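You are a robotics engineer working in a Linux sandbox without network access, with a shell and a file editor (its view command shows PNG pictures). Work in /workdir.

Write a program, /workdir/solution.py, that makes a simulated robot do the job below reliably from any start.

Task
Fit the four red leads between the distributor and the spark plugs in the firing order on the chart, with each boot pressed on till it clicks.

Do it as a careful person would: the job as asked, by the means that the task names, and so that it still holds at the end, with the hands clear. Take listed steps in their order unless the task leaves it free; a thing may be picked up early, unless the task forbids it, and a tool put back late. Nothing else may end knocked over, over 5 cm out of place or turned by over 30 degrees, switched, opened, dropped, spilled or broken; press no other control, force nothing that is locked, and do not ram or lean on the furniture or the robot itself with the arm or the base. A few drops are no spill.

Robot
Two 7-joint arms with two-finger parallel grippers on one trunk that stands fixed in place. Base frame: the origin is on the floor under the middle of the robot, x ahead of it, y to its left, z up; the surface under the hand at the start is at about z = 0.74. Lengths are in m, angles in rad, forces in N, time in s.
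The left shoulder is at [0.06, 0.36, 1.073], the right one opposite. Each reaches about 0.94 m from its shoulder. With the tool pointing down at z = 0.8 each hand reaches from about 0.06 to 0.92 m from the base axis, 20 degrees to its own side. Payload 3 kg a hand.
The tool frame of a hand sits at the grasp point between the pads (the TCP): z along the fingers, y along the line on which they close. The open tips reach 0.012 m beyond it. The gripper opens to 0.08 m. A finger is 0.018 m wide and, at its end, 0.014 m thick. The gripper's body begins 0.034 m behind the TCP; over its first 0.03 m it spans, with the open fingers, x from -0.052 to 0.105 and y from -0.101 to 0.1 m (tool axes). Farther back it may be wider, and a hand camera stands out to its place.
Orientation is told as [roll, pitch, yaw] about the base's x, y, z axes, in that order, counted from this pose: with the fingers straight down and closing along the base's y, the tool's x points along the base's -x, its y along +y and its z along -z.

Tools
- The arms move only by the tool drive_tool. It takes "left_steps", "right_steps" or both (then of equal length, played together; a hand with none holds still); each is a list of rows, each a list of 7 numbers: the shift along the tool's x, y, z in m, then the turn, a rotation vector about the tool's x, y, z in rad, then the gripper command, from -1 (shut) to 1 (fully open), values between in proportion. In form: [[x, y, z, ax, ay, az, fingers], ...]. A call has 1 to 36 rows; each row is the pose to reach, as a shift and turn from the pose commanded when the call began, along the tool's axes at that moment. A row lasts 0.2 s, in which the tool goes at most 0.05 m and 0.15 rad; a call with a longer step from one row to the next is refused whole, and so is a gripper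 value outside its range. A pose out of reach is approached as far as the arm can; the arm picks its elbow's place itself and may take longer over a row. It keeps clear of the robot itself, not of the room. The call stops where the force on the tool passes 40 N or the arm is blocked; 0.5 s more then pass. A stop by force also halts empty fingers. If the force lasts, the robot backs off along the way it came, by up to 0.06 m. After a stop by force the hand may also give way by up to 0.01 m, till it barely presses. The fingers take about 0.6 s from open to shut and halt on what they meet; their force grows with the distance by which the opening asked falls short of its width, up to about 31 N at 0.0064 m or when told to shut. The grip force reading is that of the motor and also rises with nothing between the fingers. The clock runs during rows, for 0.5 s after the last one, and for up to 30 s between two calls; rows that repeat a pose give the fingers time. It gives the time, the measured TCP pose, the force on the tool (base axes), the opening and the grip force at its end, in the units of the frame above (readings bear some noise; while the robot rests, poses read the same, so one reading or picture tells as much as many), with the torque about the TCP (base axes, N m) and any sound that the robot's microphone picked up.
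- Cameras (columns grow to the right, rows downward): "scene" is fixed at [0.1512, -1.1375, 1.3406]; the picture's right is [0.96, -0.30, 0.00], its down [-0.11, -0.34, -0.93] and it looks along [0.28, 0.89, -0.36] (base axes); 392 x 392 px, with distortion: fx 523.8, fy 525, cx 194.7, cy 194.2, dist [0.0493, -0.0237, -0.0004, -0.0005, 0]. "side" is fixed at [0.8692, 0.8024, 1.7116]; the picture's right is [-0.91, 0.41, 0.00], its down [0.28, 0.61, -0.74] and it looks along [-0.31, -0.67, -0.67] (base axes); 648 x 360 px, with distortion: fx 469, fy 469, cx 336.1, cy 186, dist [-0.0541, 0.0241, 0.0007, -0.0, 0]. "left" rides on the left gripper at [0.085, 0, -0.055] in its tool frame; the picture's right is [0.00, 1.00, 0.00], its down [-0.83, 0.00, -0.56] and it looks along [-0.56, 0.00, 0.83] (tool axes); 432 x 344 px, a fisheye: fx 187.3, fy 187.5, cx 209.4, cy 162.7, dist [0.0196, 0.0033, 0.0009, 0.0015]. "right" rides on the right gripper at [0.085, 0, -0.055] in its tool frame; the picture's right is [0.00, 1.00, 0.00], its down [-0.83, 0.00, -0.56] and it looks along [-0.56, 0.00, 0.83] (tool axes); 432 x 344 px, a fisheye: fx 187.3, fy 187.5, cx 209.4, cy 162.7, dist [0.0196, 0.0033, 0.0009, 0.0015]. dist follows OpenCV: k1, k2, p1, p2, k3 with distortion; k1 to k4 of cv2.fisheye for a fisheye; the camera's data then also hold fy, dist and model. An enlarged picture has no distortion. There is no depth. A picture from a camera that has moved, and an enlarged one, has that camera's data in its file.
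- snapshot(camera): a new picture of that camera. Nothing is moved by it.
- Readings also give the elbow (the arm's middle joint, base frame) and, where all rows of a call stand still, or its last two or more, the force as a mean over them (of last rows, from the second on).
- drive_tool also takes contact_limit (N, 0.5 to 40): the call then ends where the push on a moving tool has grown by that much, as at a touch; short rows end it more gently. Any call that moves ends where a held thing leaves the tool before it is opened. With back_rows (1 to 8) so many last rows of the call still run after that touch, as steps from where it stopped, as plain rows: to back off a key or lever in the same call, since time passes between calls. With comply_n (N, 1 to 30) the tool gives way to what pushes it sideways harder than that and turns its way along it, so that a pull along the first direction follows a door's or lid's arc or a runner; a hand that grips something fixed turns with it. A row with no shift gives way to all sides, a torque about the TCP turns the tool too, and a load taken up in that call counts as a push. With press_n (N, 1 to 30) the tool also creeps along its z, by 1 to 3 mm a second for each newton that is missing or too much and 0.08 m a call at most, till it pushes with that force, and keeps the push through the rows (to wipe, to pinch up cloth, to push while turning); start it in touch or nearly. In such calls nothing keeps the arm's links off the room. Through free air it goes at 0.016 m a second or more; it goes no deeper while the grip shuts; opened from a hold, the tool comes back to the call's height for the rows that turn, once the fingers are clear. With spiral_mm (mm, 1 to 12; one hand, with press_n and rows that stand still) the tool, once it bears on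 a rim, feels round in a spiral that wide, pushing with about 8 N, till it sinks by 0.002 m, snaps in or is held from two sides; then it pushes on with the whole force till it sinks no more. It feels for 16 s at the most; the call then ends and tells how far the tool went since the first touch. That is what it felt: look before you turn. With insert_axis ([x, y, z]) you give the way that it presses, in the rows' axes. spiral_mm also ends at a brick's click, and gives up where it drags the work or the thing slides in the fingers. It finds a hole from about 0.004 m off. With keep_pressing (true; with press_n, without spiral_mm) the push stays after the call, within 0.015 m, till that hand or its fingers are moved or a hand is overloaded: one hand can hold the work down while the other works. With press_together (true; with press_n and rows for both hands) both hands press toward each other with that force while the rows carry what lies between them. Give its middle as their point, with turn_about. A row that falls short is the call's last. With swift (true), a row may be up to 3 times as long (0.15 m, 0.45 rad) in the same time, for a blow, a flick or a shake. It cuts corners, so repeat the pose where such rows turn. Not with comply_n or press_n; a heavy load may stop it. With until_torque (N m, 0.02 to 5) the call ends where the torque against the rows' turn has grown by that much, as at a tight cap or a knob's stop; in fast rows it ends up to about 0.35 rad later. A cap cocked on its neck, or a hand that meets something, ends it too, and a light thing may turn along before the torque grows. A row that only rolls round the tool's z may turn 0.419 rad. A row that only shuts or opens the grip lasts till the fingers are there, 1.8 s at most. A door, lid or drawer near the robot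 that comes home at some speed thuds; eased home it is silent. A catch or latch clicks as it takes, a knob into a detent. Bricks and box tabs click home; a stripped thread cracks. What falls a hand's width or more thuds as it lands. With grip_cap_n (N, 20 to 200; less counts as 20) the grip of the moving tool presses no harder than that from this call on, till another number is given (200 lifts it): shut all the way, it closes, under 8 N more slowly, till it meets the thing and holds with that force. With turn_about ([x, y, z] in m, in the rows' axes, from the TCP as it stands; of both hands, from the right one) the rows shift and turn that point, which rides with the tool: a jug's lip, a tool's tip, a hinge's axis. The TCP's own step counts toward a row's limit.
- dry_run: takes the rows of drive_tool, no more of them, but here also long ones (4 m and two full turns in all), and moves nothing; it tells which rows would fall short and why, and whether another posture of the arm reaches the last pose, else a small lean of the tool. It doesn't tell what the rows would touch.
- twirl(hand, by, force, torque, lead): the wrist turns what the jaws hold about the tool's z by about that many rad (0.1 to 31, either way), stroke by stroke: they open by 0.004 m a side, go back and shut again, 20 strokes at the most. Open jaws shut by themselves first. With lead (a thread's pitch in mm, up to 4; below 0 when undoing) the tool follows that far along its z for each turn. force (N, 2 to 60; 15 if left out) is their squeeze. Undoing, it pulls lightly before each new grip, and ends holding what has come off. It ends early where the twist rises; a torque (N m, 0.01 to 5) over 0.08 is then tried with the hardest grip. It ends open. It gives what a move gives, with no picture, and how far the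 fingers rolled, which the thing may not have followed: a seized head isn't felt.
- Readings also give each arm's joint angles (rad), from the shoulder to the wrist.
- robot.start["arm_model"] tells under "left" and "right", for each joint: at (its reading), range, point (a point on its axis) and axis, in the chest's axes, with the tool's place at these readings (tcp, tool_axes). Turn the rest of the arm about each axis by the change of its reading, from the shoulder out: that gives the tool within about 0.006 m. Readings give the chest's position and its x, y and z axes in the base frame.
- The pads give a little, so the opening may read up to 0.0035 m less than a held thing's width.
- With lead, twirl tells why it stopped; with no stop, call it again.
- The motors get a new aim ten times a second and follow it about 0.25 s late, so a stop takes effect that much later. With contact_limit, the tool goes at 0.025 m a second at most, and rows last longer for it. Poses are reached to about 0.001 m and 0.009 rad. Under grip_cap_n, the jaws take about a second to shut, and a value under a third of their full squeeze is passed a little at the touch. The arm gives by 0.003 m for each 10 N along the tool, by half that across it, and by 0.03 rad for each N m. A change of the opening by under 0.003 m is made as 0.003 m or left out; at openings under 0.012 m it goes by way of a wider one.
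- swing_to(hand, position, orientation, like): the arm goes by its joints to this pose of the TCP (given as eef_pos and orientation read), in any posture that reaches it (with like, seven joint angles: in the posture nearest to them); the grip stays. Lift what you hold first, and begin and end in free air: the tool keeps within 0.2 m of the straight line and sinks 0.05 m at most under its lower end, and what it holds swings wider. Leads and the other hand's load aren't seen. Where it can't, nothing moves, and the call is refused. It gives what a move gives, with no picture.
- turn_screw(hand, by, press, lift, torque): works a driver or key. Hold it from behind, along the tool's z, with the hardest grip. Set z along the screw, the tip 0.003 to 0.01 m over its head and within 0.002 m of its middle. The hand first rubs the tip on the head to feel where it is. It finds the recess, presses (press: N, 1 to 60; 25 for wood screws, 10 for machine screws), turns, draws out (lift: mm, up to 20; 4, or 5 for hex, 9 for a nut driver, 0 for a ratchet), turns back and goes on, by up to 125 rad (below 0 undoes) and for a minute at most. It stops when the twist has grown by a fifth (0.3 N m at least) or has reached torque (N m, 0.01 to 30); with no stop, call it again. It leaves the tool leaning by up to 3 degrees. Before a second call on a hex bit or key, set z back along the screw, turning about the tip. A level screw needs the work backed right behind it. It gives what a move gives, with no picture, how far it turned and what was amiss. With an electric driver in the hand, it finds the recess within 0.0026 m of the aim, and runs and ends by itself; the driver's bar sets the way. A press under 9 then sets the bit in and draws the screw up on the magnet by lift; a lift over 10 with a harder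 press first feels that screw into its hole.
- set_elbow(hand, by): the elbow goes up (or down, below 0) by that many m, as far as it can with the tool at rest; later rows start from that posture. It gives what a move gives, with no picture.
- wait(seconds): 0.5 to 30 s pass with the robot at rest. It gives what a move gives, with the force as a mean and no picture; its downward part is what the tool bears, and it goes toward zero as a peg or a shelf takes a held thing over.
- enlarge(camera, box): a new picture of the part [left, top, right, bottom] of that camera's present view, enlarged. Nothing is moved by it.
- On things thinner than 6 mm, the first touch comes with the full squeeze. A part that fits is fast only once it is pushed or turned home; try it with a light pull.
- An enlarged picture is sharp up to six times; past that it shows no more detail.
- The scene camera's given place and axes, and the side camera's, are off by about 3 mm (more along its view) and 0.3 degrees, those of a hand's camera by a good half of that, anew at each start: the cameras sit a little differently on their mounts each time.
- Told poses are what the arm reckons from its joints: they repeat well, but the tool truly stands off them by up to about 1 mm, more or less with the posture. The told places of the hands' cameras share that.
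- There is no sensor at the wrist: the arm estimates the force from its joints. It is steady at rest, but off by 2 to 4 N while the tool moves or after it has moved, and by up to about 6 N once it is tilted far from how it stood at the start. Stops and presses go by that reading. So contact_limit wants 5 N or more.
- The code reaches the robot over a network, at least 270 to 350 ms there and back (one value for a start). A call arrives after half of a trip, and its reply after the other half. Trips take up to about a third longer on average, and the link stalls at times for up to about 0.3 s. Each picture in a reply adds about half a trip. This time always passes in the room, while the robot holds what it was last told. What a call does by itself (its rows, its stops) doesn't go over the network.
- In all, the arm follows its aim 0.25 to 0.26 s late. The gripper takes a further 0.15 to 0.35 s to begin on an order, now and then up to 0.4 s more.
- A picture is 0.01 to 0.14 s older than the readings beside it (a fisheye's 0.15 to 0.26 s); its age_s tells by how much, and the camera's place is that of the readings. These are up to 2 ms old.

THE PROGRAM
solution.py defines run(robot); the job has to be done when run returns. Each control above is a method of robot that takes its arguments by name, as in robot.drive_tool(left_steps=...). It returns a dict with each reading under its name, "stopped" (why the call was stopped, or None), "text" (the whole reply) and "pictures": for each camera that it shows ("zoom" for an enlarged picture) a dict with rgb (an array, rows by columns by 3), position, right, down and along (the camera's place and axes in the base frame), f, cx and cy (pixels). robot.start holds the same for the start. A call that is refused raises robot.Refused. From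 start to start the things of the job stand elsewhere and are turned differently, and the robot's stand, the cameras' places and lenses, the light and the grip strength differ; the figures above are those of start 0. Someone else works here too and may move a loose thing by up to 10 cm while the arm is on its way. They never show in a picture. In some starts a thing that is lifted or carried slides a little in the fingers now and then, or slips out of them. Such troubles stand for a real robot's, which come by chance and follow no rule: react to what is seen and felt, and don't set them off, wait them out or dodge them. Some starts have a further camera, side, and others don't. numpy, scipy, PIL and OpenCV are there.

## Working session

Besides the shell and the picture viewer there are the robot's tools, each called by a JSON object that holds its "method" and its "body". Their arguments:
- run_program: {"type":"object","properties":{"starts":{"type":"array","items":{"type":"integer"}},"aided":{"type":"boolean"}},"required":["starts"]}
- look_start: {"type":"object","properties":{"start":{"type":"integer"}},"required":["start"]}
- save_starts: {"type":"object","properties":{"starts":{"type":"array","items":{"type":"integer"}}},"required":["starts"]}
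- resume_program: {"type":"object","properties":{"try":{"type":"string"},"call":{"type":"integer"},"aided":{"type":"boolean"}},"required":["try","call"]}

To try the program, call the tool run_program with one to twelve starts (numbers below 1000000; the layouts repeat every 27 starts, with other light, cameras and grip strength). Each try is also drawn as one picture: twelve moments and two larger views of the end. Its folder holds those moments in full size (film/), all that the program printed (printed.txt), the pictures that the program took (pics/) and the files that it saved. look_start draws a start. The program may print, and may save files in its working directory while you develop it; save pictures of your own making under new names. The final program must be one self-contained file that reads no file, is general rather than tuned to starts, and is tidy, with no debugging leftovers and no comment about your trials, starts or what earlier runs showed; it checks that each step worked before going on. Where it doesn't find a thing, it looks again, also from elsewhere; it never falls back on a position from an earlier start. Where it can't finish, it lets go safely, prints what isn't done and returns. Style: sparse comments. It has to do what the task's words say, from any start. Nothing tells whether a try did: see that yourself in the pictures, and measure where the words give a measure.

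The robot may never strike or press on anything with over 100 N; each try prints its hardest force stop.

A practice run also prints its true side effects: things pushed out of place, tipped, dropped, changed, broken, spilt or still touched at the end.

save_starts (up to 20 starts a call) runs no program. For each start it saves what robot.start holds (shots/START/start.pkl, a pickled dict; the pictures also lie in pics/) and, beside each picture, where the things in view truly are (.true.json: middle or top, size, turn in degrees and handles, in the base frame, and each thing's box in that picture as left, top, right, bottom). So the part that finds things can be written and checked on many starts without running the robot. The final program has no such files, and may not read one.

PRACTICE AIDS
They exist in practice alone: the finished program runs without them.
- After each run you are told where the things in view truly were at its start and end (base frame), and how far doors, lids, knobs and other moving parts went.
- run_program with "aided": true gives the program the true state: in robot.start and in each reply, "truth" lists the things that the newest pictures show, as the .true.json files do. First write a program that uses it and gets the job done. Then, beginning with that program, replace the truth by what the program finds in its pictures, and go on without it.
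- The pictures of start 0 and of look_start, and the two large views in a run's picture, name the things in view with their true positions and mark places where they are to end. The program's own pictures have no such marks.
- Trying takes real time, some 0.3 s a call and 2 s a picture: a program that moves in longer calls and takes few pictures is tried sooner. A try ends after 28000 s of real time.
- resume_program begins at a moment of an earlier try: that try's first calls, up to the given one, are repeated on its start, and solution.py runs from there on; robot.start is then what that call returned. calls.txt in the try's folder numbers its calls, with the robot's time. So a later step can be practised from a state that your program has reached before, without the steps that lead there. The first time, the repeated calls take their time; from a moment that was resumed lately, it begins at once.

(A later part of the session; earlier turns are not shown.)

```bash
cd /workdir && cat src/d_site.py src/e_stance.py src/m_rig.py
```

```text
def balls(points, radius):
    points = np.reshape(points, (-1, 3))
    return np.column_stack([points, np.full(len(points), radius)])


def boot_balls(boot):
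    return np.vstack([balls(boot.at(np.linspace(0.018, 0.042, 5)), BOOT_RADIUS),
                      balls(boot.at(np.array([0.003, 0.009])), 0.006)])


def hand_balls(pose, gap):
    spots = [grid(*(line([a], [b], 0.02)[:, 0] for a, b in zip(*box))).reshape(-1, 3) for box in hand_boxes(gap)]
    return balls(pose.out(np.vstack(spots)), 0.003)


def wrist_room(pose, shoulder, obstacles):
    """The least distance to the obstacles from the wrist's joint, which stands out toward the elbow."""
    centre, axis = pose.backed(0.207).p, pose.R[:, 2]
    out = unit(across(shoulder + 0.3 * Z - centre, axis))
    spine = centre + 0.088 * out + np.outer(np.arange(-0.02, 0.11, 0.02), np.cross(axis, out))
    return (norm(obstacles[:, None, :3] - spine).min(1) - obstacles[:, 3] - 0.055).min(initial=0.05)


def room(poses, gap, obstacles):
    """The least distance from the hand at these poses to the obstacles, up to 5 cm."""
    boxes = hand_boxes(gap)
    middle, half = boxes.mean(1), (boxes[:, 1] - boxes[:, 0]) / 2
    least = 0.05
    for pose in poses:
        local = pose.into(obstacles[:, :3])
        near = (np.abs(local - [0.03, 0, -0.17]) < [0.12, 0.14, 0.23]).all(1)
        beyond = np.abs(local[near, None] - middle) - half
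        distance = norm(np.maximum(beyond, 0)) + np.minimum(beyond.max(-1), 0)
        least = (distance - obstacles[near, 3:]).min(initial=least)
    return least


def over_bench(pose, gap):
    boxes = hand_boxes(gap)
    return pose.p[2] + (boxes * pose.R[2]).min(1).sum(1).min() - BENCH


def swept(poses, step=0.02):
    steps = [poses[0]]
    for a, b in zip(poses, poses[1:]):
        count = int(np.ceil(max(norm(b.p - a.p) / step, a.turn_to(b) / 0.2, 0.1)))
        steps += [a.toward(b, k / count) for k in range(1, count + 1)]
    return steps


def arch(one, other):
    """The expected course of a cable between two upright boots."""
    t = np.linspace(0, 1, 41)[:, None]
    for rise in np.arange(0.05, 0.3, 0.005):
        points = ((1 - t) ** 3 * one + 3 * t * (1 - t) ** 2 * (one + rise * Z)
                  + 3 * t * t * (1 - t) * (other + rise * Z) + t ** 3 * other)
        if norm(np.diff(points, axis=0)).sum() > CABLE_LENGTH:
            break
    return points


class Site:
    """What is known of the bench: the head, the chart and the leads fitted so far."""

    def __init__(self, head, chart, wiring):
        self.head, self.chart, self.wiring = head, chart, wiring
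        self.tips = head.out(TIPS)
        self.seated = set()
        self.cables = {}
        self.failures = []

    def seat(self, terminal):
        return Boot(self.tips[terminal] + (BOOT_LENGTH - SEAT_DEPTH) * Z, -Z)

    def spot(self, ahead, left, z):
        return np.array([self.head.p[0] + ahead, self.head.p[1] + left, z])

    def dislike(self, pose):
        """A cost for trying again what has failed from about this pose."""
        return sum(1.5 + 1.5 * (failed.turn_to(pose) < 0.3)
                   for failed in self.failures if norm(failed.p - pose.p) < 0.025)

    @cached_property
    def engine(self):
        hx, hy = HEAD_HALF
        xs, ys = line([-hx], [hx], 0.008)[:, 0], line([-hy], [hy], 0.008)[:, 0]
        ring = np.array([heading(a) for a in np.arange(0, 6.28, 0.2)])
        parts = [balls(grid(xs * 0.88, ys * 0.97, [HEAD_TOP - 0.002]), 0.002),
                 balls(grid([-hx, hx], ys, [0.02, 0.03, 0.04]), 0.001),
                 balls(grid(xs, [-hy, hy], [0.02, 0.03, 0.04]), 0.001),
                 balls(grid([-0.064, 0.064], ys * 1.15, [0.004]), 0.004),
                 balls(grid(xs * 1.28, [-0.206, 0.206], [0.004]), 0.004),
                 balls(grid([-0.038, 0.038], 0.057 * np.arange(-3, 4), [0.051]), 0.007)]
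        parts += [balls(ring * radius + z * Z, 0.005) for radius, z in
                  [(0.041, 0.075), (0.041, 0.088), (0.04, 0.101), (0.04, 0.116), (0.025, 0.118)]]
        parts += [balls(tip - np.outer([0.004, 0.012, 0.02], Z), 0.005) for tip in TIPS]
        parts += [balls(tip - 0.03 * Z, 0.011) for tip in TIPS]
        # The bench farther to the sides is not looked at, so it counts as occupied.
        parts.append(balls(grid(np.arange(-0.3, 0.5, 0.02), [-0.43, 0.43], np.arange(0.01, 0.28, 0.02)), 0.01))
        parts = np.vstack(parts)
        return np.column_stack([self.head.out(parts[:, :3]), parts[:, 3]])

    def hard(self, but=None):
        sheet = on_chart(grid(np.arange(-0.21, 0.211, 0.015), np.arange(0, 0.301, 0.015)))
        prop = grid([0.15, 0.19], [-0.21, 0.21], np.arange(0, 0.2, 0.02))
        parts = [self.engine, balls(self.chart.out(sheet), 0.008), balls(self.chart.out(prop), 0.008)]
        return np.vstack(parts + [boot_balls(self.seat(t)) for t in self.seated if t != but])

    def soft(self):
        return balls(np.vstack([np.zeros((0, 3)), *self.cables.values()]), CABLE_RADIUS)

    def is_open(self, points):
        """Whether a loose boot could be at these points."""
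        local = self.head.into(points)
        x, y, z = np.moveaxis(np.abs(local), -1, 0)
        solid = (((x < HEAD_HALF[0]) & (y < HEAD_HALF[1]) & (z < HEAD_TOP))
                 | ((np.hypot(x, y) < 0.05) & (z < 0.155)))
        x, y, z = np.moveaxis(self.chart.into(points), -1, 0)
        solid |= (np.abs(y) < 0.21) & (z < 0.27) & (x > z / np.tan(CHART_LEAN) - 0.005)
        for terminal in self.seated:
            solid |= norm(points - self.seat(terminal).neck) < 0.018
        return ~solid & (np.abs(local[..., :2]) < [0.35, 0.5]).all(-1) & (local[..., 2] > -0.06)


SLANT = np.radians(37)
HOLD = 0.022
PAD_MIDDLE = 0.002

Lead = namedtuple("Lead", "boot cable score")
Idea = namedtuple("Idea", "cost lead along slant roll skew")
Grasp = namedtuple("Grasp", "cost pose gap lead held spent")


def tightness(distance, wanted):
    return max(0.0, 1 - distance / wanted)


def grasp_on(point, axis, forward, slant):
    R = grip_frame(axis, forward, slant)
    return Pose(point - PAD_MIDDLE * R[:, 2], R)


def cheapest(options, work_out):
    """What work_out makes of sorted options, cheapest first; it may only add to their cost."""
    ready = []
    for number, option in enumerate(options):
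        while ready and ready[0][0] <= option.cost:
            yield heappop(ready)[-1]
        for variant, result in enumerate(work_out(option)):
            heappush(ready, (result.cost, number, variant, result))
    yield from (entry[-1] for entry in sorted(ready))


def loose_leads(site, groups):
    """The leads lying about, once for each end; a score of zero means that its boot was not seen."""
    views, leads = sum(groups, []), []
    fitted = np.array([site.seat(terminal).neck for terminal in site.seated] + [np.zeros(3)])

    def follow(boot, score):
        cable, red = trace_cable(views, boot)
        if red[:15 if score else 24].mean() > 0.5 and norm(cable[:, None] - fitted).min() > 0.02:
            leads.append(Lead(boot, levelled(views, cable), score))
        return cable

    found = sum((find_boots(group, site.is_open) for group in groups), [])
    for score, boot in sorted(found, key=lambda pair: -pair[0]):
        if all(norm(boot.middle - lead.boot.middle) > 0.016 for lead in leads):
            follow(boot, score)
    # A boot in mid-air is doubtful unless the cable from another one leads to it.
    for number, lead in enumerate(leads):
        if lead.boot.middle[2] > BENCH + 0.025 and all(norm(other.cable[-1] - lead.boot.neck) > 0.025 for other in leads):
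            leads[number] = lead._replace(score=0.6 * lead.score)
    spots = site.head.out(grid(np.arange(-0.3, 0.3, 0.004), np.arange(-0.45, 0.45, 0.004), [0.005]).reshape(-1, 3))
    spots = spots[site.is_open(spots) & (sum(view.sample(view.red, spots) > 0.6 for view in views) >= 3)]
    known = [lead.cable for lead in leads]
    for _ in range(4):
        spots = spots[cKDTree(np.vstack([fitted, *known])).query(spots)[0] > 0.018]
        if len(spots) > 15:
            spot = spots[norm(spots - np.median(spots, axis=0)).argmin()]
            known += [spot, follow(cable_end(views, spot), 0)]
    return leads


def lies_on(upper, lower):
    """Whether one lead crosses over another."""
    top, bottom = (np.vstack([lead.boot.at(np.linspace(0.045, 0.005, 9)), lead.cable,
                              (lead.cable[1:] + lead.cable[:-1]) / 2]) for lead in (upper, lower))
    apart, nearest = cKDTree(top[:, :2]).query(bottom[:, :2])
    crossing = apart < 0.005
    return 0 < crossing.mean() < 0.4 and np.median((top[nearest] - bottom)[crossing, 2]) > 0.004


def urgency(site, lead):
    """Leads on the head or over the bench's edge go first, then those that the wrist reaches over the head for."""
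    x, y, z = site.head.into(lead.cable).T
    if ((np.abs(x) < HEAD_HALF[0]) & (np.abs(y) < HEAD_HALF[1])).any() or (z < -0.012).sum() > 1:
        return 12
    return 8 * (lead.cable[:, 0].mean() > site.head.p[0])


def grasp_ideas(site, lead, leads):
    """Ways to take this lead from above, at so many metres along its boot or back along its cable."""
    trust = lead.score or 0.55
    doubt = (8 * tightness(trust, 0.8) - urgency(site, lead) * ramp(trust, 0.58, 0.7)
             + 20 * any(lies_on(other, lead) for other in leads if other.score > 0.58))
    if lead.score:
        doubt_boot = doubt + 1.5 * abs(lead.boot.axis[2]) + 1.5 * max(0.0, abs(lead.boot.axis[0]) - 0.5)
        for along, slant, roll, skew in product((HOLD, 0.034), np.radians([37, 18, 0, -12, -24]),
                                                np.radians([0, -7, 7]), np.radians(np.arange(-39, 40, 13))):
            cost = 0.3 * (along > HOLD) + (slant < SLANT) * (0.7 + 0.5 * abs(slant)) + 2 * abs(roll) + 3 * skew ** 2
            yield Idea(doubt_boot + cost, lead, along, slant, roll, skew)
    for k, skew in product(range(3 if lead.score else 10, 16), np.radians(np.arange(-60, 61, 10))):
        if -0.004 < lead.cable[k, 2] - BENCH < 0.07:
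            yield Idea(doubt + 1.5 + 0.1 * k + 2 * skew ** 2, lead, -0.01 * k, 0, 0, skew)


def pick_options(site, leads):
    """Grasps on these leads that the hand has room for, cheapest first."""
    hard, soft = site.hard(), site.soft()
    loose = np.vstack([balls([], 0)] + [part for lead in leads
                                        for part in (boot_balls(lead.boot), balls(lead.cable, CABLE_RADIUS))])
    others = {id(lead): loose[cKDTree([*lead.cable, *boot_balls(lead.boot)[:, :3]]).query(loose[:, :3])[0] > 0.007]
              for lead in leads}

    def placed(idea):
        lead, spent = idea.lead, max(-idea.along, 0)
        point, axis = lead.boot.at(idea.along), lead.boot.axis
        if spent:
            k = round(spent / 0.01)
            point, axis = lead.cable[k], unit(lead.cable[k - 2] - lead.cable[k + 2])
            if point[2] < BENCH + 0.018:
                point, axis = np.append(point[:2], BENCH + CABLE_RADIUS), unit(across(axis, Z))
        gap = ((0.019 if spent else 0.032) + 0.018 * abs(np.sin(idea.skew))) / np.cos(idea.skew)
        way = turn(Z, idea.skew) @ axis
        pose = grasp_on(point, way, turn(way, idea.roll) @ -Z, idea.slant)
        least = max(0.001 - over_bench(pose, gap), 0)
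        for lift in {least, max(least, 0.005)}:
            raised = pose.shifted(lift * Z)
            firm = room([raised], gap, hard) if lift < 0.0085 else 0
            if firm > 0.001:
                cost = (2 * tightness(firm, 0.015) + 4 * tightness(firm, 0.008) + 40 * lift + site.dislike(raised)
                        + 4 * tightness(room([raised], gap, others[id(lead)]), 0.004))
                held = Boot(point - max(idea.along, 0) * way, way).into(raised)
                yield Grasp(idea.cost + cost, raised, gap, lead, held, spent)

    def reached(grasp):
        path = swept([grasp.pose.shifted(0.01 * Z), grasp.pose.shifted(0.3 * Z)], 0.025)
        if room(path, grasp.gap, hard) > 0.002:
            yield grasp._replace(cost=grasp.cost + 2 * tightness(room(path, grasp.gap, soft), 0.01))

    ideas = sorted((idea for lead in leads for idea in grasp_ideas(site, lead, leads)), key=lambda idea: idea.cost)
    return cheapest(cheapest(ideas, placed), reached)
CARRY_Z = 1.12
SHOW_Z = 1.31
READY = SEAT_DEPTH + 0.016
RELEASE_GAP = 0.027
GOOD_AXIS = np.array([np.cos(SLANT), 0, np.sin(SLANT)])
GOOD_GRIP = Boot(PAD_MIDDLE * Z - HOLD * GOOD_AXIS, GOOD_AXIS)

Stance = namedtuple("Stance", "cost terminal yaw")
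Approach = namedtuple("Approach", "top behind ready home")
Showing = namedtuple("Showing", "holder boot eyes catcher yaw")
Pick = namedtuple("Pick", "cost grasp arm way")


def grip_fault(held):
    """How far from good a grip is, given the boot in tool axes; over 1 it can't be pressed on."""
    pad = PAD_MIDDLE * Z - held.neck
    return max(angle_between(held.axis, GOOD_AXIS) / 0.35, abs(pad @ held.axis - HOLD) / 0.013,
               norm(across(pad, held.axis)) / 0.008)


def holding(held, boot, yaw):
    """The hand's pose that stands the boot it holds upright there, facing along yaw."""
    R = grip_frame(-Z, heading(yaw), 0) @ grip_frame(held.axis, Z, 0).T
    return Pose(boot.mouth - R @ held.mouth, R)


def approach(held, seat, yaw):
    """Hand poses on the way to a seat: overhead, behind it, just over the tip, and home."""
    home = holding(held, seat, yaw)
    behind = home.shifted((READY + 0.027) * Z - 0.05 * heading(yaw))
    return Approach(behind.at_height(CARRY_Z), behind, home.shifted(READY * Z), home)


def showing(held, spent, middle, toward, holder_yaw, catcher_yaw):
    """How one hand lets a lead hang toward the other, with spent metres of its cable behind the grip."""
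    neck = np.append(middle[:2], SHOW_Z) - (0.1 - 0.2 * spent) * toward
    lean = turn(np.cross(Z, toward), np.radians(45 + 300 * spent))
    upright = holding(held, Boot(np.zeros(3), -Z), holder_yaw)
    boot = Boot(neck + (0.187 - 0.35 * spent) * toward - (0.172 - 0.7 * spent) * Z,
                turn(np.cross(toward, Z), np.radians(16 + 200 * spent)) @ -Z)
    forward = heading(catcher_yaw)
    aside = np.cross(Z, forward)
    eyes = [Pose(boot.middle - 0.08 * forward + offset * aside + 0.12 * Z, aimed(catcher_yaw, np.radians(66)))
            for offset in np.array([-0.06, 0.06]) + 0.06 * (aside @ toward)]
    return Showing(Pose(neck + lean @ upright.p, lean @ upright.R), boot, eyes,
                   grasp_on(boot.at(HOLD), boot.axis, forward, SLANT), catcher_yaw)


def stances(site, arm, terminal, held):
    """The directions from which this hand has room to serve the terminal."""
    hard, soft = site.hard(but=terminal), site.soft()
    hard = hard[norm(hard[:, :2] - site.tips[terminal, :2]) < 0.42]
    options = []
    for swing in np.radians(np.arange(-130, 101, 5)):
        yaw = arm.inward - arm.side * swing
        poses = approach(held, site.seat(terminal), yaw)
        if room(poses[2:], RELEASE_GAP, hard) > -0.001:
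            path = swept(poses)
            cost = (4 * tightness(room(path, RELEASE_GAP, hard), 0.008) ** 2 + 0.12 * swing ** 2
                    + 0.5 * tightness(room(path, RELEASE_GAP, soft), 0.01) + site.dislike(poses.home))
            options.append(Stance(cost, terminal, yaw))
    return options


def plan_stances(site, held, ends, shortfall):
    """A stance for each arm that it can reach and that leaves the hands room beside each other."""
    first, second = ends
    pairs = product(*(stances(site, arm, ends[arm], held[arm]) for arm in ends))
    best, unreachable = (np.inf, None), set()
    for one, two in sorted(pairs, key=lambda pair: pair[0].cost + pair[1].cost):
        cost = one.cost + two.cost
        if cost < best[0] and not unreachable & {one, two}:
            moving = approach(held[first], site.seat(one.terminal), one.yaw)
            waiting = approach(held[second], site.seat(two.terminal), two.yaw)
            apart = min(room(moving, RELEASE_GAP, hand_balls(waiting.behind, 0.018)),
                        room(moving[:1], RELEASE_GAP, hand_balls(waiting.top, 0.018)))
            cost += 3 * tightness(apart, 0.05)
            if cost < best[0]:
                plan = {first: one, second: two}
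                short = shortfall({first: moving, second: waiting})
                unreachable |= {plan[arm] for arm in short}
                best = min(best, (cost + 5 * len(short), plan), key=lambda option: option[0])
    if best[1] is None:
        raise Trouble("the hands have no way to these terminals")
    return best[1]
UPRIGHT_TOOL = np.diag([-1.0, 1.0, -1.0])


class Arm:
    """One arm's last readings and what its hand holds."""

    def __init__(self, start, name, side):
        self.name, self.side = name, side
        self.inward = -side * np.pi / 2
        self.shoulder = np.add(start["chest position"], start["arm_model"][name]["point"][0])
        self.rest_posture = None
        self.opening = 0.08
        self.boot, self.spent = None, 0.0
        self.way_out = []
        self.read(start)

    def read(self, reply):
        tilt = Rotation.from_euler("xyz", reply[f"{self.name}_orientation"]).as_matrix()
        self.pose = Pose(np.array(reply[f"{self.name}_eef_pos"]), tilt @ UPRIGHT_TOOL)
        self.joints = np.array(reply[f"{self.name}_joint angles"])
        self.gap = reply[f"{self.name}_finger_gap"]
        self.force = np.array(reply[f"{self.name}_force"])
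        if self.gap < 0.003:
            self.boot = None

    def rows(self, track):
        fingers = float(np.clip(self.opening / 0.04 - 1, -1, 1))
        return [[*self.pose.into(pose.p).tolist(),
                 *Rotation.from_matrix(self.pose.R.T @ pose.R).as_rotvec().tolist(), fingers] for pose in track]


def in_step(paths, step, spin):
    """The arms' paths cut into equally many short steps."""
    tracks = {arm: [arm.pose] for arm in paths}
    for leg in range(max(map(len, paths.values()))):
        ends = {arm: (tracks[arm][-1], path[min(leg, len(path) - 1)]) for arm, path in paths.items()}
        count = int(np.ceil(max(max(norm(b.p - a.p) / step, a.turn_to(b) / spin, 0.1) for a, b in ends.values())))
        for arm, (a, b) in ends.items():
            tracks[arm] += [a.toward(b, k / count) for k in range(1, count + 1)]
    return {arm: track[1:] for arm, track in tracks.items()}


class Rig:
    """The robot's controls, in base-frame poses."""

    def __init__(self, robot):
        self.robot = robot
        self.arms = self.left, self.right = Arm(robot.start, "left", 1), Arm(robot.start, "right", -1)
        pictures = {arm: robot.start["pictures"][arm.name] for arm in self.arms}
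        self.gains = {arm: white_balance(picture) for arm, picture in pictures.items()}
        self.lenses = {arm: View(picture).seen_from(arm.pose) for arm, picture in pictures.items()}
        self.mounts = dict.fromkeys(self.arms, np.zeros(6))

    def read(self, reply):
        for arm in self.arms:
            arm.read(reply)
        return reply

    def other(self, arm):
        return self.left if arm is self.right else self.right

    def send(self, tracks, **options):
        steps = {f"{arm.name}_steps": arm.rows(track) for arm, track in tracks.items()}
        try:
            return self.read(self.robot.drive_tool(**steps, **options))
        except self.robot.Refused as refusal:
            raise Trouble(f"a move was refused: {refusal}") from None

    def move(self, paths, step=0.04, slack=0.008, **options):
        """Straight lines through each arm's poses; True if all arrived."""
        tracks = {arm: track + track[-1:] for arm, track in in_step(paths, step, 0.11).items()}
        for first in range(0, max(map(len, tracks.values())), 24):
            part = {arm: track[first:first + 24] for arm, track in tracks.items()}
            if self.send(part, **options)["stopped"]:
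                return False
            if any(norm(arm.pose.p - track[-1].p) > slack or arm.pose.turn_to(track[-1]) > 4.5 * slack
                   for arm, track in part.items()):
                return False
        return True

    def shortfall(self, paths):
        """The arms that could not follow these paths from their present posture."""
        for step in (0.03, 0.06, 0.12, 0.25, 1):
            tracks = in_step(paths, step, 3 * step)
            if max(map(len, tracks.values())) <= 36:
                break
        try:
            text = self.robot.dry_run(**{f"{arm.name}_steps": arm.rows(track) for arm, track in tracks.items()})["text"]
        except self.robot.Refused:
            note("dry refused") #D
            return set(paths)
        if "short" in text: note("dry", __import__("re").sub(r"would fall short: row [\d, ]*|\(1 is at the shoulder\)", "", text)[:150].replace("\n", " | ")) #D
        return {arm for arm in paths if f"{arm.name} hand would fall short" in text}

    def set_opening(self, arm, opening):
        arm.opening = opening
        self.send({arm: [arm.pose] * 3})

    def set_elbow(self, arm, by):
        with suppress(self.robot.Refused):
            self.read(self.robot.set_elbow(hand=arm.name, by=by))

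    def relax(self, arm):
        """Gives a parked arm the posture that it had when it first parked."""
        if arm.rest_posture is None:
            arm.rest_posture = arm.joints
        if norm(arm.joints - arm.rest_posture) > 0.4:
            with suppress(self.robot.Refused):
                self.read(self.robot.swing_to(
                    hand=arm.name, position=arm.pose.p.tolist(), like=arm.rest_posture.tolist(),
                    orientation=Rotation.from_matrix(arm.pose.R @ UPRIGHT_TOOL).as_euler("xyz").tolist()))
            note("relaxed", arm.name, norm(arm.joints - arm.rest_posture)) #D

    def look(self, arm, points=None, margin=0.0):
        """A new picture from this hand, enlarged to take in the points with that margin in metres."""
        if points is None:
            picture, within = self.robot.snapshot(camera=arm.name)["pictures"][arm.name], np.inf
        else:
            lens, points = self.lenses[arm], arm.pose.into(np.reshape(points, (-1, 3)))
            pixels = lens.project(points)
            low, high = pixels.min(0), pixels.max(0)
            half = min((high - low).max() / 2 + margin * lens.scale(points.mean(0)), lens.size.min() / 2 - 1)
            centre = np.clip((low + high) / 2, half, lens.size - half)
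            box = np.round([*(centre - half), *(centre + half)]).astype(int).tolist()
            picture = self.robot.enlarge(camera=arm.name, box=box)["pictures"]["zoom"]
            within = norm(points - lens.position).max() - 0.025
        view = View(picture, self.gains[arm]).corrected(self.mounts[arm])
        for hand in self.arms:
            view.hide_hand(hand.pose, hand.gap, within)
        return view

    def look_when_still(self, arm, point, margin):
        """As look, once the cable in view has stopped swinging."""
        view = self.look(arm, point, margin)
        for seconds in (0.5, *range(3, 13)):
            self.read(self.robot.wait(seconds=seconds))
            before, view = view, self.look(arm, point, margin)
            moved = (np.abs(view.red - before.red) > 0.6).sum() / view.scale(point) ** 2
            note("still", seconds, moved * 1e6) #D
            if moved < 0.00012:
                break
        return view
```

```bash
cd /workdir && cat src/a_base.py; cat dev/hook.py
```

```text
"""Fits four ignition leads between the distributor and the spark plugs.

Each lead is lifted from the bench by one end. The hands then catch its hanging
boots in turn till both hold one well, and press them on one after the other.
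"""
from collections import namedtuple
from contextlib import suppress
from copy import copy
from functools import cached_property
from heapq import heappop, heappush
from itertools import islice, product

import cv2
import numpy as np
from scipy.ndimage import gaussian_filter1d, map_coordinates, maximum_filter
from scipy.optimize import least_squares, linear_sum_assignment
from scipy.spatial import cKDTree
from scipy.spatial.transform import Rotation

X, Y, Z = np.eye(3)
BENCH = 0.74
CLEAR_Z = 1.10

# Shapes of the parts; heights count from the bench.
HEAD_HALF = np.array([0.05, 0.18])
HEAD_TOP = 0.048
TOWERS = [(-0.022, 0.022), (-0.022, -0.022), (0.022, 0.022), (0.022, -0.022)]
PLUGS = [(0.0, 0.150), (0.0, 0.085), (0.0, -0.085), (0.0, -0.150)]
TIPS = np.array([(*xy, 0.152) for xy in TOWERS] + [(*xy, 0.090) for xy in PLUGS])
BRASS_DROP = 0.0022
SEAT_DEPTH = 0.020
BOOT_RADIUS, BOOT_LENGTH = 0.009, 0.048
CABLE_RADIUS, CABLE_LENGTH = 0.0035, 0.30


class Trouble(Exception):
    """A step did not work out."""


def norm(v):
    return np.linalg.norm(v, axis=-1)


def unit(v):
    v = np.asarray(v, float)
    return v / (norm(v)[..., None] + 1e-12)


def turn(axis, angle):
    return Rotation.from_rotvec(np.asarray(axis, float) * angle).as_matrix()


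def heading(yaw):
    return np.array([np.cos(yaw), np.sin(yaw), 0.0])


def across(v, axis):
    return v - axis * np.sum(v * axis, axis=-1, keepdims=True)


def angle_between(a, b):
    return np.arccos(np.clip(np.sum(unit(a) * unit(b), axis=-1), -1, 1))


def ramp(value, low, high):
    return np.clip((value - low) / (high - low), 0, 1)


def grid(*axes):
    return np.stack(np.meshgrid(*axes, indexing="ij"), -1)


def line(a, b, step):
    return np.linspace(a, b, int(np.ceil(norm(np.subtract(b, a)) / step)) + 1)


class Pose(namedtuple("Pose", "p R")):
    def out(self, points):
        return np.asarray(points) @ self.R.T + self.p

    def into(self, points):
        return (np.asarray(points) - self.p) @ self.R

    def shifted(self, by):
        return Pose(self.p + by, self.R)

    def at_height(self, z):
        return self.shifted((z - self.p[2]) * Z)

    def backed(self, by):
        return self.shifted(-by * self.R[:, 2])

    def toward(self, other, share):
        spin = Rotation.from_matrix(self.R.T @ other.R).as_rotvec()
        return Pose(self.p + share * (other.p - self.p), self.R @ turn(spin, share))

    def turn_to(self, other):
        return Rotation.from_matrix(self.R.T @ other.R).magnitude()


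def standing(x, y, yaw):
    return Pose(np.array([x, y, BENCH]), turn(Z, yaw))


def grip_frame(axis, forward, slant):
    """Tool axes for a boot whose mouth points along axis, with the camera on the mouth's side."""
    forward = unit(across(forward, axis))
    z = np.sin(slant) * axis + np.cos(slant) * forward
    x = np.cos(slant) * axis - np.sin(slant) * forward
    return np.column_stack([x, np.cross(z, x), z])


def aimed(yaw, dip):
    """Tool axes with the fingers pointing along yaw and dipping by that angle."""
    return grip_frame(-Z, heading(yaw), dip)


def hand_boxes(gap):
    """The hand as boxes in tool axes: fingers first, then body, camera and wrist."""
    half = gap / 2
    fingers = [((-0.009, half, -0.012), (0.009, half + 0.014, 0.012)),
               ((-0.010, half + 0.004, -0.019), (0.010, half + 0.020, -0.012)),
               ((-0.010, half + 0.010, -0.035), (0.010, half + 0.026, -0.019))]
    mirrored = [((a[0], -b[1], a[2]), (b[0], -a[1], b[2])) for a, b in fingers]
    return np.array(fingers + mirrored + [
        ((-0.020, -0.102, -0.060), (0.020, 0.102, -0.035)),
        ((-0.030, -0.102, -0.110), (0.030, 0.102, -0.060)),
        ((-0.053, -0.017, -0.081), (-0.020, 0.017, -0.046)),
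        ((0.078, -0.014, -0.082), (0.110, 0.014, -0.048)),
        ((0.030, -0.007, -0.101), (0.080, 0.007, -0.068)),
        ((-0.045, -0.055, -0.200), (0.045, 0.055, -0.110)),
        ((-0.055, -0.060, -0.360), (0.055, 0.060, -0.200))])


class Boot(namedtuple("Boot", "neck axis")):
    """neck: where the cable enters; axis: from there toward the mouth."""

    def at(self, along):
        return self.neck + np.multiply.outer(along, self.axis)

    @property
    def mouth(self):
        return self.at(BOOT_LENGTH)

    @property
    def middle(self):
        return self.at(BOOT_LENGTH / 2)

    def out_of(self, pose):
        return Boot(pose.out(self.neck), pose.R @ self.axis)

    def into(self, pose):
        return Boot(pose.into(self.neck), self.axis @ pose.R)


class View:
    """A picture with its camera's geometry and colour maps."""

    def __init__(self, picture, gains=1.0):
        self.rgb = (picture["rgb"] * gains).astype(np.float32)
        self.size = np.array(self.rgb.shape[1::-1])
        self.position = np.array(picture["position"], float)
        self.axes = np.array([picture["right"], picture["down"], picture["along"]], float)
        self.focal = np.array([picture["f"], picture.get("fy", picture["f"])], float)
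        self.centre = np.array([picture["cx"], picture["cy"]], float)
        self.model, self.dist = picture.get("model"), picture.get("dist")
        self.hidden = np.zeros(self.rgb.shape[:2], np.uint8)
        if self.model == "fisheye":
            pixels = grid(*map(np.arange, self.size)).transpose(1, 0, 2)
            self.hidden[norm(pixels - self.centre) > 1.1 * self.focal[0]] = 1

    def hide_hand(self, pose, gap, within):
        """Leaves out the pixels covered by those parts of this hand that lie within that range."""
        for low, high in hand_boxes(gap) + [[-0.002], [0.002]]:
            cuts = line(low, high, 0.04)[:, 1]
            for span in zip(cuts, cuts[1:]):
                corners = pose.out(grid([low[0], high[0]], span, [low[2], high[2]]).reshape(-1, 3))
                sights = corners - self.position
                if (sights @ self.axes[2]).min() > 0.02 and norm(sights).min() < within:
                    pixels = np.clip(self.project(corners), -5000, 5000).astype(np.int32)
                    cv2.fillConvexPoly(self.hidden, cv2.convexHull(pixels), 1)

    def corrected(self, error):
        """The same view, with the camera shifted and turned in its own axes."""
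        view = copy(self)
        view.position, view.axes = self.position + error[:3] @ self.axes, turn(error[3:], 1) @ self.axes
        return view

    def seen_from(self, pose):
        """The same view, placed in that pose's axes."""
        view = copy(self)
        view.position, view.axes = pose.into(self.position), self.axes @ pose.R
        return view

    def project(self, points):
        x, y, z = np.moveaxis((np.asarray(points) - self.position) @ self.axes.T, -1, 0)
        if self.model == "fisheye":
            r = np.hypot(x, y) + 1e-12
            t = np.arctan2(r, z)
            scale = t * np.polyval([*self.dist[::-1], 1], t * t) / r
        else:
            scale = 1 / np.maximum(z, 1e-6)
            if self.model:
                r2 = np.minimum((x * x + y * y) * scale ** 2, 1)
                scale = scale * (1 + r2 * (self.dist[0] + r2 * self.dist[1]))
        return np.stack([x * scale, y * scale], -1) * self.focal + self.centre

    def ray(self, pixel):
        flat = (pixel - self.centre) / self.focal
        if self.model == "fisheye":
            angle = spread = norm(flat) + 1e-9
            for _ in range(4):
                angle = spread / np.polyval([*self.dist[::-1], 1], angle ** 2)
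            flat = flat * np.tan(angle) / spread
        return unit(np.append(flat, 1) @ self.axes)

    def scale(self, point):
        return self.focal[0] / norm(point - self.position)

    def sample(self, image, points):
        """The map's values at these points, NaN where the view doesn't show them."""
        pixels = np.moveaxis(self.project(points), -1, 0)[::-1]
        hidden = map_coordinates(self.hidden, pixels, order=0, cval=1)
        return np.where(hidden, np.nan, map_coordinates(image, pixels, order=1))

    @cached_property
    def smooth(self):
        return cv2.GaussianBlur(self.rgb, (0, 0), 0.7).transpose(2, 0, 1)

    @cached_property
    def grey(self):
        return self.smooth.mean(0)

    @cached_property
    def light(self):
        return np.log(self.grey + 12)

    @cached_property
    def red(self):
        r, g, b = self.smooth
        return ramp((r - np.maximum(g, b)) / (r + 15), 0.15, 0.45)

    @cached_property
    def red_ridge(self):
        return cv2.GaussianBlur(self.red, (0, 0), self.focal[0] / 200)

    @cached_property
    def off_red(self):
        """Pixels from the nearest red."""
        return cv2.distanceTransform((self.red < 0.6).astype(np.uint8), cv2.DIST_L2, 3)

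    @cached_property
    def black(self):
        level = np.median(self.light[self.hidden == 0])
        tint = np.ptp(self.smooth, axis=0) / (self.smooth.max(0) + 25)
        return ramp(max(level, 4.4) - self.light, 0.05, 0.35) * ramp(tint, 0.3, 0.15)

    @cached_property
    def blue(self):
        r, g, b = self.smooth
        return ramp((b - (r + g) / 2) / (b + 15), 0.04, 0.14)

    @cached_property
    def brass_spots(self):
        r, g, b = self.smooth
        brass = (np.minimum(r, 2 * g - 0.5 * r) - b) / (r + 25) > 0.3
        brass = cv2.morphologyEx(brass.astype(np.uint8), cv2.MORPH_CLOSE, np.ones((3, 3), np.uint8))
        _, labels, stats, _ = cv2.connectedComponentsWithStats(brass)
        spots = [(-1e4, -1e4)]
        for label in np.flatnonzero((stats[:, 4] > 4) & (stats[:, 4] < 5000)):
            hull = cv2.moments(cv2.convexHull(cv2.findNonZero((labels == label).astype(np.uint8))))
            if hull["m00"] > 0:
                spots.append((hull["m10"] / hull["m00"], hull["m01"] / hull["m00"]))
        return cKDTree(spots)


def white_balance(picture):
    """Channel gains that take a camera's colour cast off the green bench."""
    view = View(picture)
    spots = grid(np.arange(0.3, 0.8, 0.01), np.arange(-0.45, 0.3, 0.01), [BENCH]).reshape(-1, 3)
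    colours = np.array([view.sample(channel, spots) for channel in view.smooth]).T
    colours = colours[colours.min(1) > 25]
    if len(colours) < 200:
        return np.ones(3)
    chroma = colours / colours[:, 1:2]
    greyness = chroma.sum(1)
    green = np.median(chroma[greyness < np.median(greyness)], axis=0)
    return np.clip(np.array([0.90, 1.0, 0.87]) / green, 0.75, 1.3)


def mean_over(views, colour, points, unseen=0.0):
    """A colour map at these points, averaged over the views that show them."""
    values = np.array([view.sample(getattr(view, colour), points) for view in views])
    count = np.isfinite(values).sum(0)
    return np.where(count > 0, np.nansum(values, 0) / np.maximum(count, 1), unseen)


def search_pose(score, centre, spans, rounds):
    """Narrowing grid search over x, y and yaw; score takes many poses at once."""
    centre, spans = np.array(centre, float), np.array(spans, float)
    steps = grid(*[np.linspace(-1, 1, 7)] * 3).reshape(-1, 3)
    for _ in range(rounds):
        poses = centre + steps * spans
        scores = score(poses)
        centre, spans = poses[scores.argmax()], spans * 0.45
    return centre, scores.max()


def place(poses, points):
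    x, y, yaw = poses.T[:, :, None]
    px, py, pz = np.asarray(points).T
    c, s = np.cos(yaw), np.sin(yaw)
    return np.stack([x + c * px - s * py, y + s * px + c * py, BENCH + pz + 0 * x], -1)




import pickle as _pk, time as _tm
_LOG=[]; _ST={'truth':[], 't':0}
def _fmt(v):
    if isinstance(v,np.ndarray): return '['+' '.join(f'{x*1000:.1f}' if abs(v).max()<0.2 else f'{x:.2f}' for x in v.ravel())+']'
    if isinstance(v,float): return f'{v:.3g}'
    return str(v)
def note(*a):
    with open('notes.txt','a') as f: f.write(f"{_ST['t']:.0f} c{_ST.get('n',0)} "+' '.join(map(_fmt,a))+'\n')
def _slim(v):
    if isinstance(v,View):
        return ('V',dict(rgb=cv2.imencode('.png',np.clip(v.rgb,0,255).astype(np.uint8))[1],hidden=np.packbits(v.hidden),**{k:getattr(v,k) for k in('size','position','axes','focal','centre','model','dist')},truth=getattr(v,'truth',None)))
    if isinstance(v,list): return [_slim(x) for x in v]
    if isinstance(v,Boot): return ('B',*v)
    if isinstance(v,Pose): return ('P',*v)
    if isinstance(v,Site): return ('S',tuple(v.head),tuple(v.chart),v.wiring,set(v.seated),dict(v.cables))
    return v
def record(tag,**kw):
    if 'site' in kw: _ST['site']=kw['site']
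    with open('log.pkl','ab') as f: _pk.dump((tag,{k:_slim(v) for k,v in kw.items()},_ST['truth']),f)
def true_boots(truth):
    ends=[np.array(l['corners'])[k] for l in truth if l['name']=='red plug lead' for k in (0,2)]
    out=[]
    for b in truth:
        if b['name']=='lead boot':
            m=np.array(b['centre']); e=min(ends,key=lambda e:abs(norm(e-m)-0.022)) if ends else m+0.022*Z
            a=unit(m-e) if abs(norm(e-m)-0.022)<0.004 else np.full(3,np.nan)
            out.append((Boot(m-0.024*a,a),m,b['tilt']))
    return out
def true_boot(p):
    return min(true_boots(_ST['truth']),key=lambda b:norm(b[1]-p))[0]
def boot_error(boot,pose=None):
    tb=true_boots(_ST['truth'])
    if not tb: return '-'
    b,m,t=min(tb,key=lambda b:norm(b[1]-boot.middle)); e=boot.middle-m
    return _fmt(e if pose is None else e@pose.R)+f' tilt {np.degrees(np.arccos(min(1,abs(boot.axis[2])))):.0f}/{min(t,180-t)}'
def _links(start,r,name):
    m=start['arm_model'][name]; R=np.eye(3); t=np.array(start['chest position']); P=[]; A=[]
    for q0,q,p,a in zip(m['at'],r[name+'_joint angles'],m['point'],m['axis']):
        P.append(R@p+t); A.append(R@a); R=R@turn(unit(a),q-q0); t=P[-1]-R@p
    return np.vstack([P[5]+np.outer(np.arange(-0.0,0.09,0.02),A[5]),line(P[5]+0.05*A[5],P[3],0.03)])
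def _watch(start,r):
    if 'site' not in _ST or 'left_joint angles' not in r: return
    s=_ST['site']; h=s.hard(); h=h[np.abs(s.head.into(h[:,:3])[:,1])<0.42]
    for name in ('left','right'):
        L=_links(start,r,name); d=norm(h[:,None,:3]-L).min(1)-h[:,3]-0.052; c=min(d.min(),L[:,2].min()-BENCH-0.052)
        if c<0.015 and abs(c-_ST.get('c'+name,9))>0.004: _ST['c'+name]=c; note('LINK',name,c*1000,h[d.argmin(),:3])
class _Proxy:
    def __init__(s,r): s.r=r; s.start=r.start; s.Refused=r.Refused
    def __getattr__(s,n):
        def call(**kw):
            r=getattr(s.r,n)(**kw); _ST['n']=_ST.get('n',0)+1
            if 't' in r: _ST['t']=r['t']
            _watch(s.start,r)
            if r.get('pictures') and 'truth' in r:
                new=r['truth']; _ST['truth']=new+[b for b in _ST['truth'] if _ST.get('tt')==_ST['t'] and all(b['centre']!=c['centre'] for c in new)]; _ST['tt']=_ST['t']
            if n in('drive_tool','swing_to') and (r['stopped'] and 'spiral_mm' not in kw or 'out of reach' in r['text'] or 'would meet' in r['text']):
                note('!!',r['stopped'],[l for l in r['text'].split('\n') if 'reach' in l or 'meet' in l])
            return r
        return call
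_look=Rig.look
def _look2(s,*a,**k):
    v=_look(s,*a,**k); v.truth=_ST['truth']; return v
Rig.look=_look2
_run=run
def run(robot): _run(_Proxy(robot))
```

```bash
cd /workdir && grep -v " dry " runs/027_start12/notes.txt | cut -c1-200 | head -70; echo; grep " dry " runs/027_start12/notes.txt | cut -d' ' -f3- | sed 's/[0-9.]\+/N/g' | sort | uniq -c | sort -rn | head -20
```

```text
17 c14 head [548.93 -49.88 740.00] [-0.3 1.6 0.8 -1.4 -0.5 0.0 1.8 1.9 -1.2 0.2 2.1 0.9] [(0, 4), (1, 5), (2, 6), (3, 7)]
21 c18 chart [9.1 1.7 10.4]
25 c20 plan r6@45:0.1 l2@-90:0.0
51 c31 pick 9 right -7.48 0.919 0 37 0.032 [0.73 -0.38 0.76] err [-1.7 0.2 -0.0] tilt 90/90
57 c35 close 0.938 [-0.1 0.5 0.2]
63 c37 shut right 0.0171
79 c45 still 0.5 94.9
82 c47 hang 2 1 off [-40.1 -10.5 2.7] 14.9 err [-1.1 1.3 0.6] tilt 15/15
85 c50 near 0.919 err [-0.7 1.0 0.4] tilt 14/14
90 c52 shut left 0.0175
101 c57 relaxed right 0.0279
101 c58 share 1
112 c65 still 0.5 68.2
115 c67 hang 2 1 off [-2.5 10.3 3.3] 9.45 err [0.4 1.2 -0.7] tilt 9/9
118 c70 near 0.82 err [-0.7 0.4 -0.3] tilt 8/9
123 c72 shut right 0.0179
123 c73 grip right 0.837 fault 0.221 err [-0.3 1.2 -0.8] tilt 8/9
123 c74 grip left 0.744 fault 0.393 err [3.2 -0.5 -2.1] tilt 45/45
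123 c75 plan r6@45:0.1 l2@-90:0.0
130 c77 grip right 0.845 fault 0.216 err [0.4 1.1 -0.5] tilt 1/1
132 c79 grip right 0.832 fault 0.234 err [-0.2 1.2 -0.2] tilt 0/1
141 c82 spiral [1.1 -0.4 6.0] [2.30 1.80 1.70] : it sank and bears again, or is held fro
150 c89 push True 5.9:10 5.9:12 5.9:15 5.5:16 5.0:19 3.2:18 1.8:18
160 c94 grip left 0.894 fault 0.118 err [0.8 -0.6 -0.7] tilt 1/1
162 c96 grip left 0.896 fault 0.125 err [1.2 -1.1 -1.2] tilt 0/0
172 c99 spiral [1.2 1.9 3.7] [4.20 1.20 1.50]  it sank and bears again, or is held from
184 c109 push True 3.7:3 3.7:6 3.7:10 3.7:12 3.6:14 3.1:15 2.7:17 0.7:16 0.1:16 -0.8:16
197 c115 relaxed left 0.0128
201 c116 relaxed right 0.0317
204 c119 chart [9.3 2.1 -9.1]
208 c127 plan r7@140:0.1 l3@5:1.2
232 c217 TROUBLE no loose lead was found that a hand can take
270 c223 chart [9.1 2.8 -9.1]
275 c231 plan r7@140:0.1 l3@5:1.2
300 c242 relaxed left 0.0115
301 c243 relaxed right 0.0273
301 c323 TROUBLE no loose lead was found that a hand can take
339 c329 chart [9.1 2.4 -9.2]
344 c337 plan r7@140:0.1 l3@5:1.2
372 c427 TROUBLE no loose lead was found that a hand can take
410 c433 chart [9.3 2.4 -3.1]
415 c441 plan r7@140:0.1 l3@5:1.2
441 c452 relaxed left 0.00775
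442 c453 relaxed right 0.0426
442 c533 TROUBLE no loose lead was found that a hand can take
480 c539 chart [9.3 2.4 -9.2]
485 c547 plan r7@140:0.1 l3@5:1.2
509 c637 TROUBLE no loose lead was found that a hand can take
547 c643 chart [9.1 2.1 -3.0]
552 c651 plan r7@140:0.1 l3@5:1.2
580 c662 relaxed left 0.00949
582 c663 relaxed right 0.0277
582 c743 TROUBLE no loose lead was found that a hand can take
620 c749 chart [9.1 2.4 -9.2]
625 c757 plan r7@140:0.1 l3@5:1.2
650 c847 TROUBLE no loose lead was found that a hand can take
688 c853 chart [9.1 2.4 -9.2]
693 c861 plan r7@140:0.1 l3@5:1.2
718 c872 relaxed left 0.0152
720 c873 relaxed right 0.0383
720 c953 TROUBLE no loose lead was found that a hand can take
759 c959 chart [9.1 2.4 -9.2]
763 c964 plan l5@-135:0.1 r1@25:0.2
786 c1054 TROUBLE no loose lead was found that a hand can take
824 c1060 chart [9.3 2.4 -3.1]
829 c1065 plan l5@-135:0.1 r1@25:0.2
854 c1076 relaxed left 0.0132
855 c1077 relaxed right 0.0433
855 c1157 TROUBLE no loose lead was found that a hand can take
894 c1163 chart [9.1 2.8 -9.1]

   1291 dry right hand (row N: the arm is stretched; short by N m and N rad; another posture of the arm reaches the last pose)
    458 dry left hand (row N: the arm is stretched; short by N m and N rad; another posture of the arm reaches the last pose)
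     18 dry left hand (row N: the arm is stretched; short by N m and N rad; no clear posture reaches the last pose from here; it does with the tool turned
      6 dry left hand (row N: the arm is stretched; short by N m and N rad; no clear posture reaches the last pose from here; it does with the tool turned 
      2 dry right hand (row N: joint N at its end ; short by N m and N rad; another posture of the arm reaches the last pose)
      1 dry left hand (row N: the arm is stretched; short by N m and N rad; no clear posture reaches the last pose from here; it does with the tool turne
```

```bash
cd /workdir && cat dev/y6.py dev/y9.py dev/L.py; cat dev/kin.py | head -80
```

```text
from L import *
from y5 import plan_view
ims=[]
for run,i in eval(sys.argv[1]):
    e=list(logs(run,'leads'))[i]; t=time.process_time(); L=loose_leads(e.site,[e.views[:3],e.views[3:]]); t1=time.process_time()
    if len(sys.argv)>2:
        fb=find_boots; import L as M; M.find_boots=lambda *a:[]; L=M.loose_leads(e.site,[e.views[:3],e.views[3:]]); M.find_boots=fb
    G=list(islice(pick_options(e.site,L),6)); t2=time.process_time()
    print(run,i,len(L),sum(l.score==0 for l in L),f'{t1-t:.1f}s {t2-t1:.1f}s',*[f'({g.cost:.1f} sp{g.spent:.2f} sl{np.degrees(np.arcsin(g.held.axis[2])):.0f} gap{g.gap*1000:.0f} room{1000*room([g.pose],g.gap,e.site.hard()):.0f})' for g in G[:2]])
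    ims.append(plan_view(e,L,f'{run} {i}',[(g.pose,g.gap) for g in G[:1]]))
mont(ims,3,'m1.png' if len(sys.argv)<3 else 'm2.png')
from L import *
for run,i in eval(sys.argv[1]):
    e=list(logs(run,'leads'))[i]; L=loose_leads(e.site,[e.views[:3],e.views[3:]]); s=e.site
    print(run,i,' '.join(f"{n}:{l.score:.2f}({l.boot.neck[0]:.2f},{l.boot.neck[1]:.2f})u{urgency(s,l)}{[m for m,o in enumerate(L) if o.score>0.58 and lies_on(o,l)] or ''}" for n,l in enumerate(L)))
    for g in islice(pick_options(s,L),1): print('    ->',[n for n,l in enumerate(L) if l is g.lead],f'{g.cost:.1f} sp{g.spent:.2f} sl{np.degrees(np.arcsin(g.held.axis[2])):.0f} gap{g.gap*1000:.0f} room{1000*room([g.pose],g.gap,s.hard()):.0f}',g.pose.p,[round(1000*wrist_room(g.pose,np.array([0.06,y,1.073]),s.hard())) for y in (0.36,-0.36)])
import sys,glob,json,pickle,time,os
sys.path.insert(0,'/workdir/dev')
exec(''.join(open(f).read() for f in sorted(glob.glob('/workdir/src/*.py'))))
from mont import mont
np.set_printoptions(precision=4,suppress=True,linewidth=200)
def loadv(path):
    c=json.load(open(path[:-4]+'.json')); c['rgb']=cv2.imread(path)[:,:,::-1].copy(); v=View(c); v.path=path; return v
def startof(k): return pickle.load(open(f'/workdir/shots/{k}/start.pkl','rb'))
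def truthof(k):
    t={}
    for f in glob.glob(f'/workdir/shots/{k}/pics/*.true.json'):
        j=json.load(open(f))
        for b in (j if isinstance(j,list) else j.get('things',[])): t[(b['name'],tuple(b['centre']))]=b
    return list(t.values())
def bgr(v): return np.ascontiguousarray(v.rgb[:,:,::-1].astype(np.uint8))
def dots(im,v,P,col=(0,255,255),r=1,s=1):
    for u in v.project(np.reshape(P,(-1,3))):
        if np.isfinite(u).all() and abs(u).max()<5000: cv2.circle(im,(int((u[0]+.5)*s*16-8),int((u[1]+.5)*s*16-8)),r*16,col,-1,cv2.LINE_AA,4)
    return im
def runviews(run):
    d=glob.glob(f'/workdir/runs/{run}')[0]+'/pics/'
    P={}
    for f in sorted(glob.glob(d+'*.png')):
        if not os.path.exists(f[:-4]+'.json'): continue
        c=json.load(open(f[:-4]+'.json')); c['rgb']=cv2.imread(f)[:,:,::-1].copy(); P[os.path.basename(f)[:-4]]=c
    G={n:white_balance(P['000_'+n]) for n in ('left','right','scene','side') if '000_'+n in P}
    out={}
    for n,c in P.items():
        cam=n[4:] if n[4:]!='zoom' else c.get('camera',c.get('of'))
        out[n]=View(c,G.get(cam,(G['left']+G['right'])/2)); out[n].name=n
    return out
def selfhide(v,gap=0.08):
    A=np.array([[0,1,0],[-0.829,0,-0.559],[-0.559,0,0.829]]); R=v.axes.T@A; U,_,W=np.linalg.svd(R); R=U@W
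    v.tool=Pose(v.position-R@[0.085,0,-0.055],R); v.hide_hand(v.tool,gap,9); return v
def tri(obs):
    A=np.zeros((3,3)); b=np.zeros(3)
    for v,uv in obs:
        d=v.ray(uv); M=np.eye(3)-np.outer(d,d); A+=M; b+=M@v.position
    return np.linalg.solve(A,b)
KS=(0,1,2,3,6,7,12,13,16,19,20,21)
def surveyviews(k):
    V=runviews(f'013_start{k}'); N=[n for n in V if n[:3]!='000']
    names=['oL','oR','cL','hL','cR','hR','aL','zL','aR','zR','bL','bR','scene']
    W={a:V[n] for a,n in zip(names,N)}
    for a in names[:-1]: selfhide(W[a])
    return W
exec(open('/workdir/dev/hook.py').read().split('class _Proxy')[0])
def _fat(v):
    if isinstance(v,list): return [_fat(x) for x in v]
    if isinstance(v,tuple) and v and isinstance(v[0],str):
        if v[0]=='V':
            w=View.__new__(View); w.__dict__.update(v[1]); w.rgb=cv2.imdecode(w.rgb,1).astype(np.float32); w.hidden=np.unpackbits(w.hidden)[:w.rgb[...,0].size].reshape(w.rgb.shape[:2]); return w
        if v[0]=='B': return Boot(*v[1:])
        if v[0]=='P': return Pose(*v[1:])
        if v[0]=='S':
            s=Site(Pose(*v[1]),Pose(*v[2]),v[3]); s.seated=v[4]; s.cables=v[5]; return s
    return v
def logs(pat,*tags):
    for f in sorted(glob.glob(f'/workdir/runs/{pat}/log.pkl')+glob.glob(f'/workdir/runs/{pat}/*/log.pkl')):
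        with open(f,'rb') as fh:
            i=0
            while True:
                try: tag,kw,truth=pickle.load(fh)
                except EOFError: break
                if tag in tags:
                    d={k:_fat(v) for k,v in kw.items()}; d.update(tag=tag,truth=truth,run=f.split('/')[3].replace('start',''),i=i); i+=1
                    yield type('E',(),d)
__all__=[n for n in globals() if not n.startswith('__')]
import numpy as np, pickle
from lib0 import *
def skew(a): return np.array([[0,-a[2],a[1]],[a[2],0,-a[0]],[-a[1],a[0],0]])
class Chain:
    def __init__(s,start,side):
        m=start['arm_model'][side]; c=np.array(start['chest position'])
        s.q0=np.array(m['at']); s.lo,s.hi=np.array(m['range']).T
        s.pt=np.array(m['point'])+c; s.ax=np.array([unit(a) for a in m['axis']]); s.tcp=np.array(m['tcp'])+c; s.Rt=np.array(m['tool_axes']).T
        s.K=np.array([skew(a) for a in s.ax]); s.K2=s.K@s.K
    def fk(s,q):
        q=np.atleast_2d(q); n=len(q); R=np.tile(np.eye(3),(n,1,1)); t=np.zeros((n,3)); P=[];A=[]
        for j in range(7):
            P.append(R@s.pt[j]+t); A.append(R@s.ax[j]); d=(q[:,j]-s.q0[j])[:,None,None]
            R=R@(np.eye(3)+np.sin(d)*s.K[j]+(1-np.cos(d))*s.K2[j]); t=P[-1]-R@s.pt[j]
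        return R@s.tcp+t,R@s.Rt,np.stack(P,1),np.stack(A,1)
    def ik(s,p,R,q,it=60):
        q=np.array(q,float); mid=(s.lo+s.hi)/2; half=(s.hi-s.lo)/2
        for k in range(it):
            x,M,P,A=s.fk(q); e=np.concatenate([p-x,0.3*Rot.from_matrix(R@M.transpose(0,2,1)).as_rotvec()],1)
            J=np.concatenate([np.cross(A,x[:,None]-P),0.3*A],2).transpose(0,2,1)
            Ji=J.transpose(0,2,1)@np.linalg.inv(J@J.transpose(0,2,1)+1e-3*np.eye(6))
            u=(q-mid)/half; g=-0.3*u**7*(k<it-8)
            dq=(Ji@e[...,None])[...,0]+g-(Ji@(J@g[...,None]))[...,0]
            dq*=np.minimum(1,0.4/(np.abs(dq).max(1,keepdims=True)+1e-9)); q=np.clip(q+dq,s.lo,s.hi)
        return q,np.linalg.norm(e,axis=1),np.minimum(q-s.lo,s.hi-q).min(1)
```

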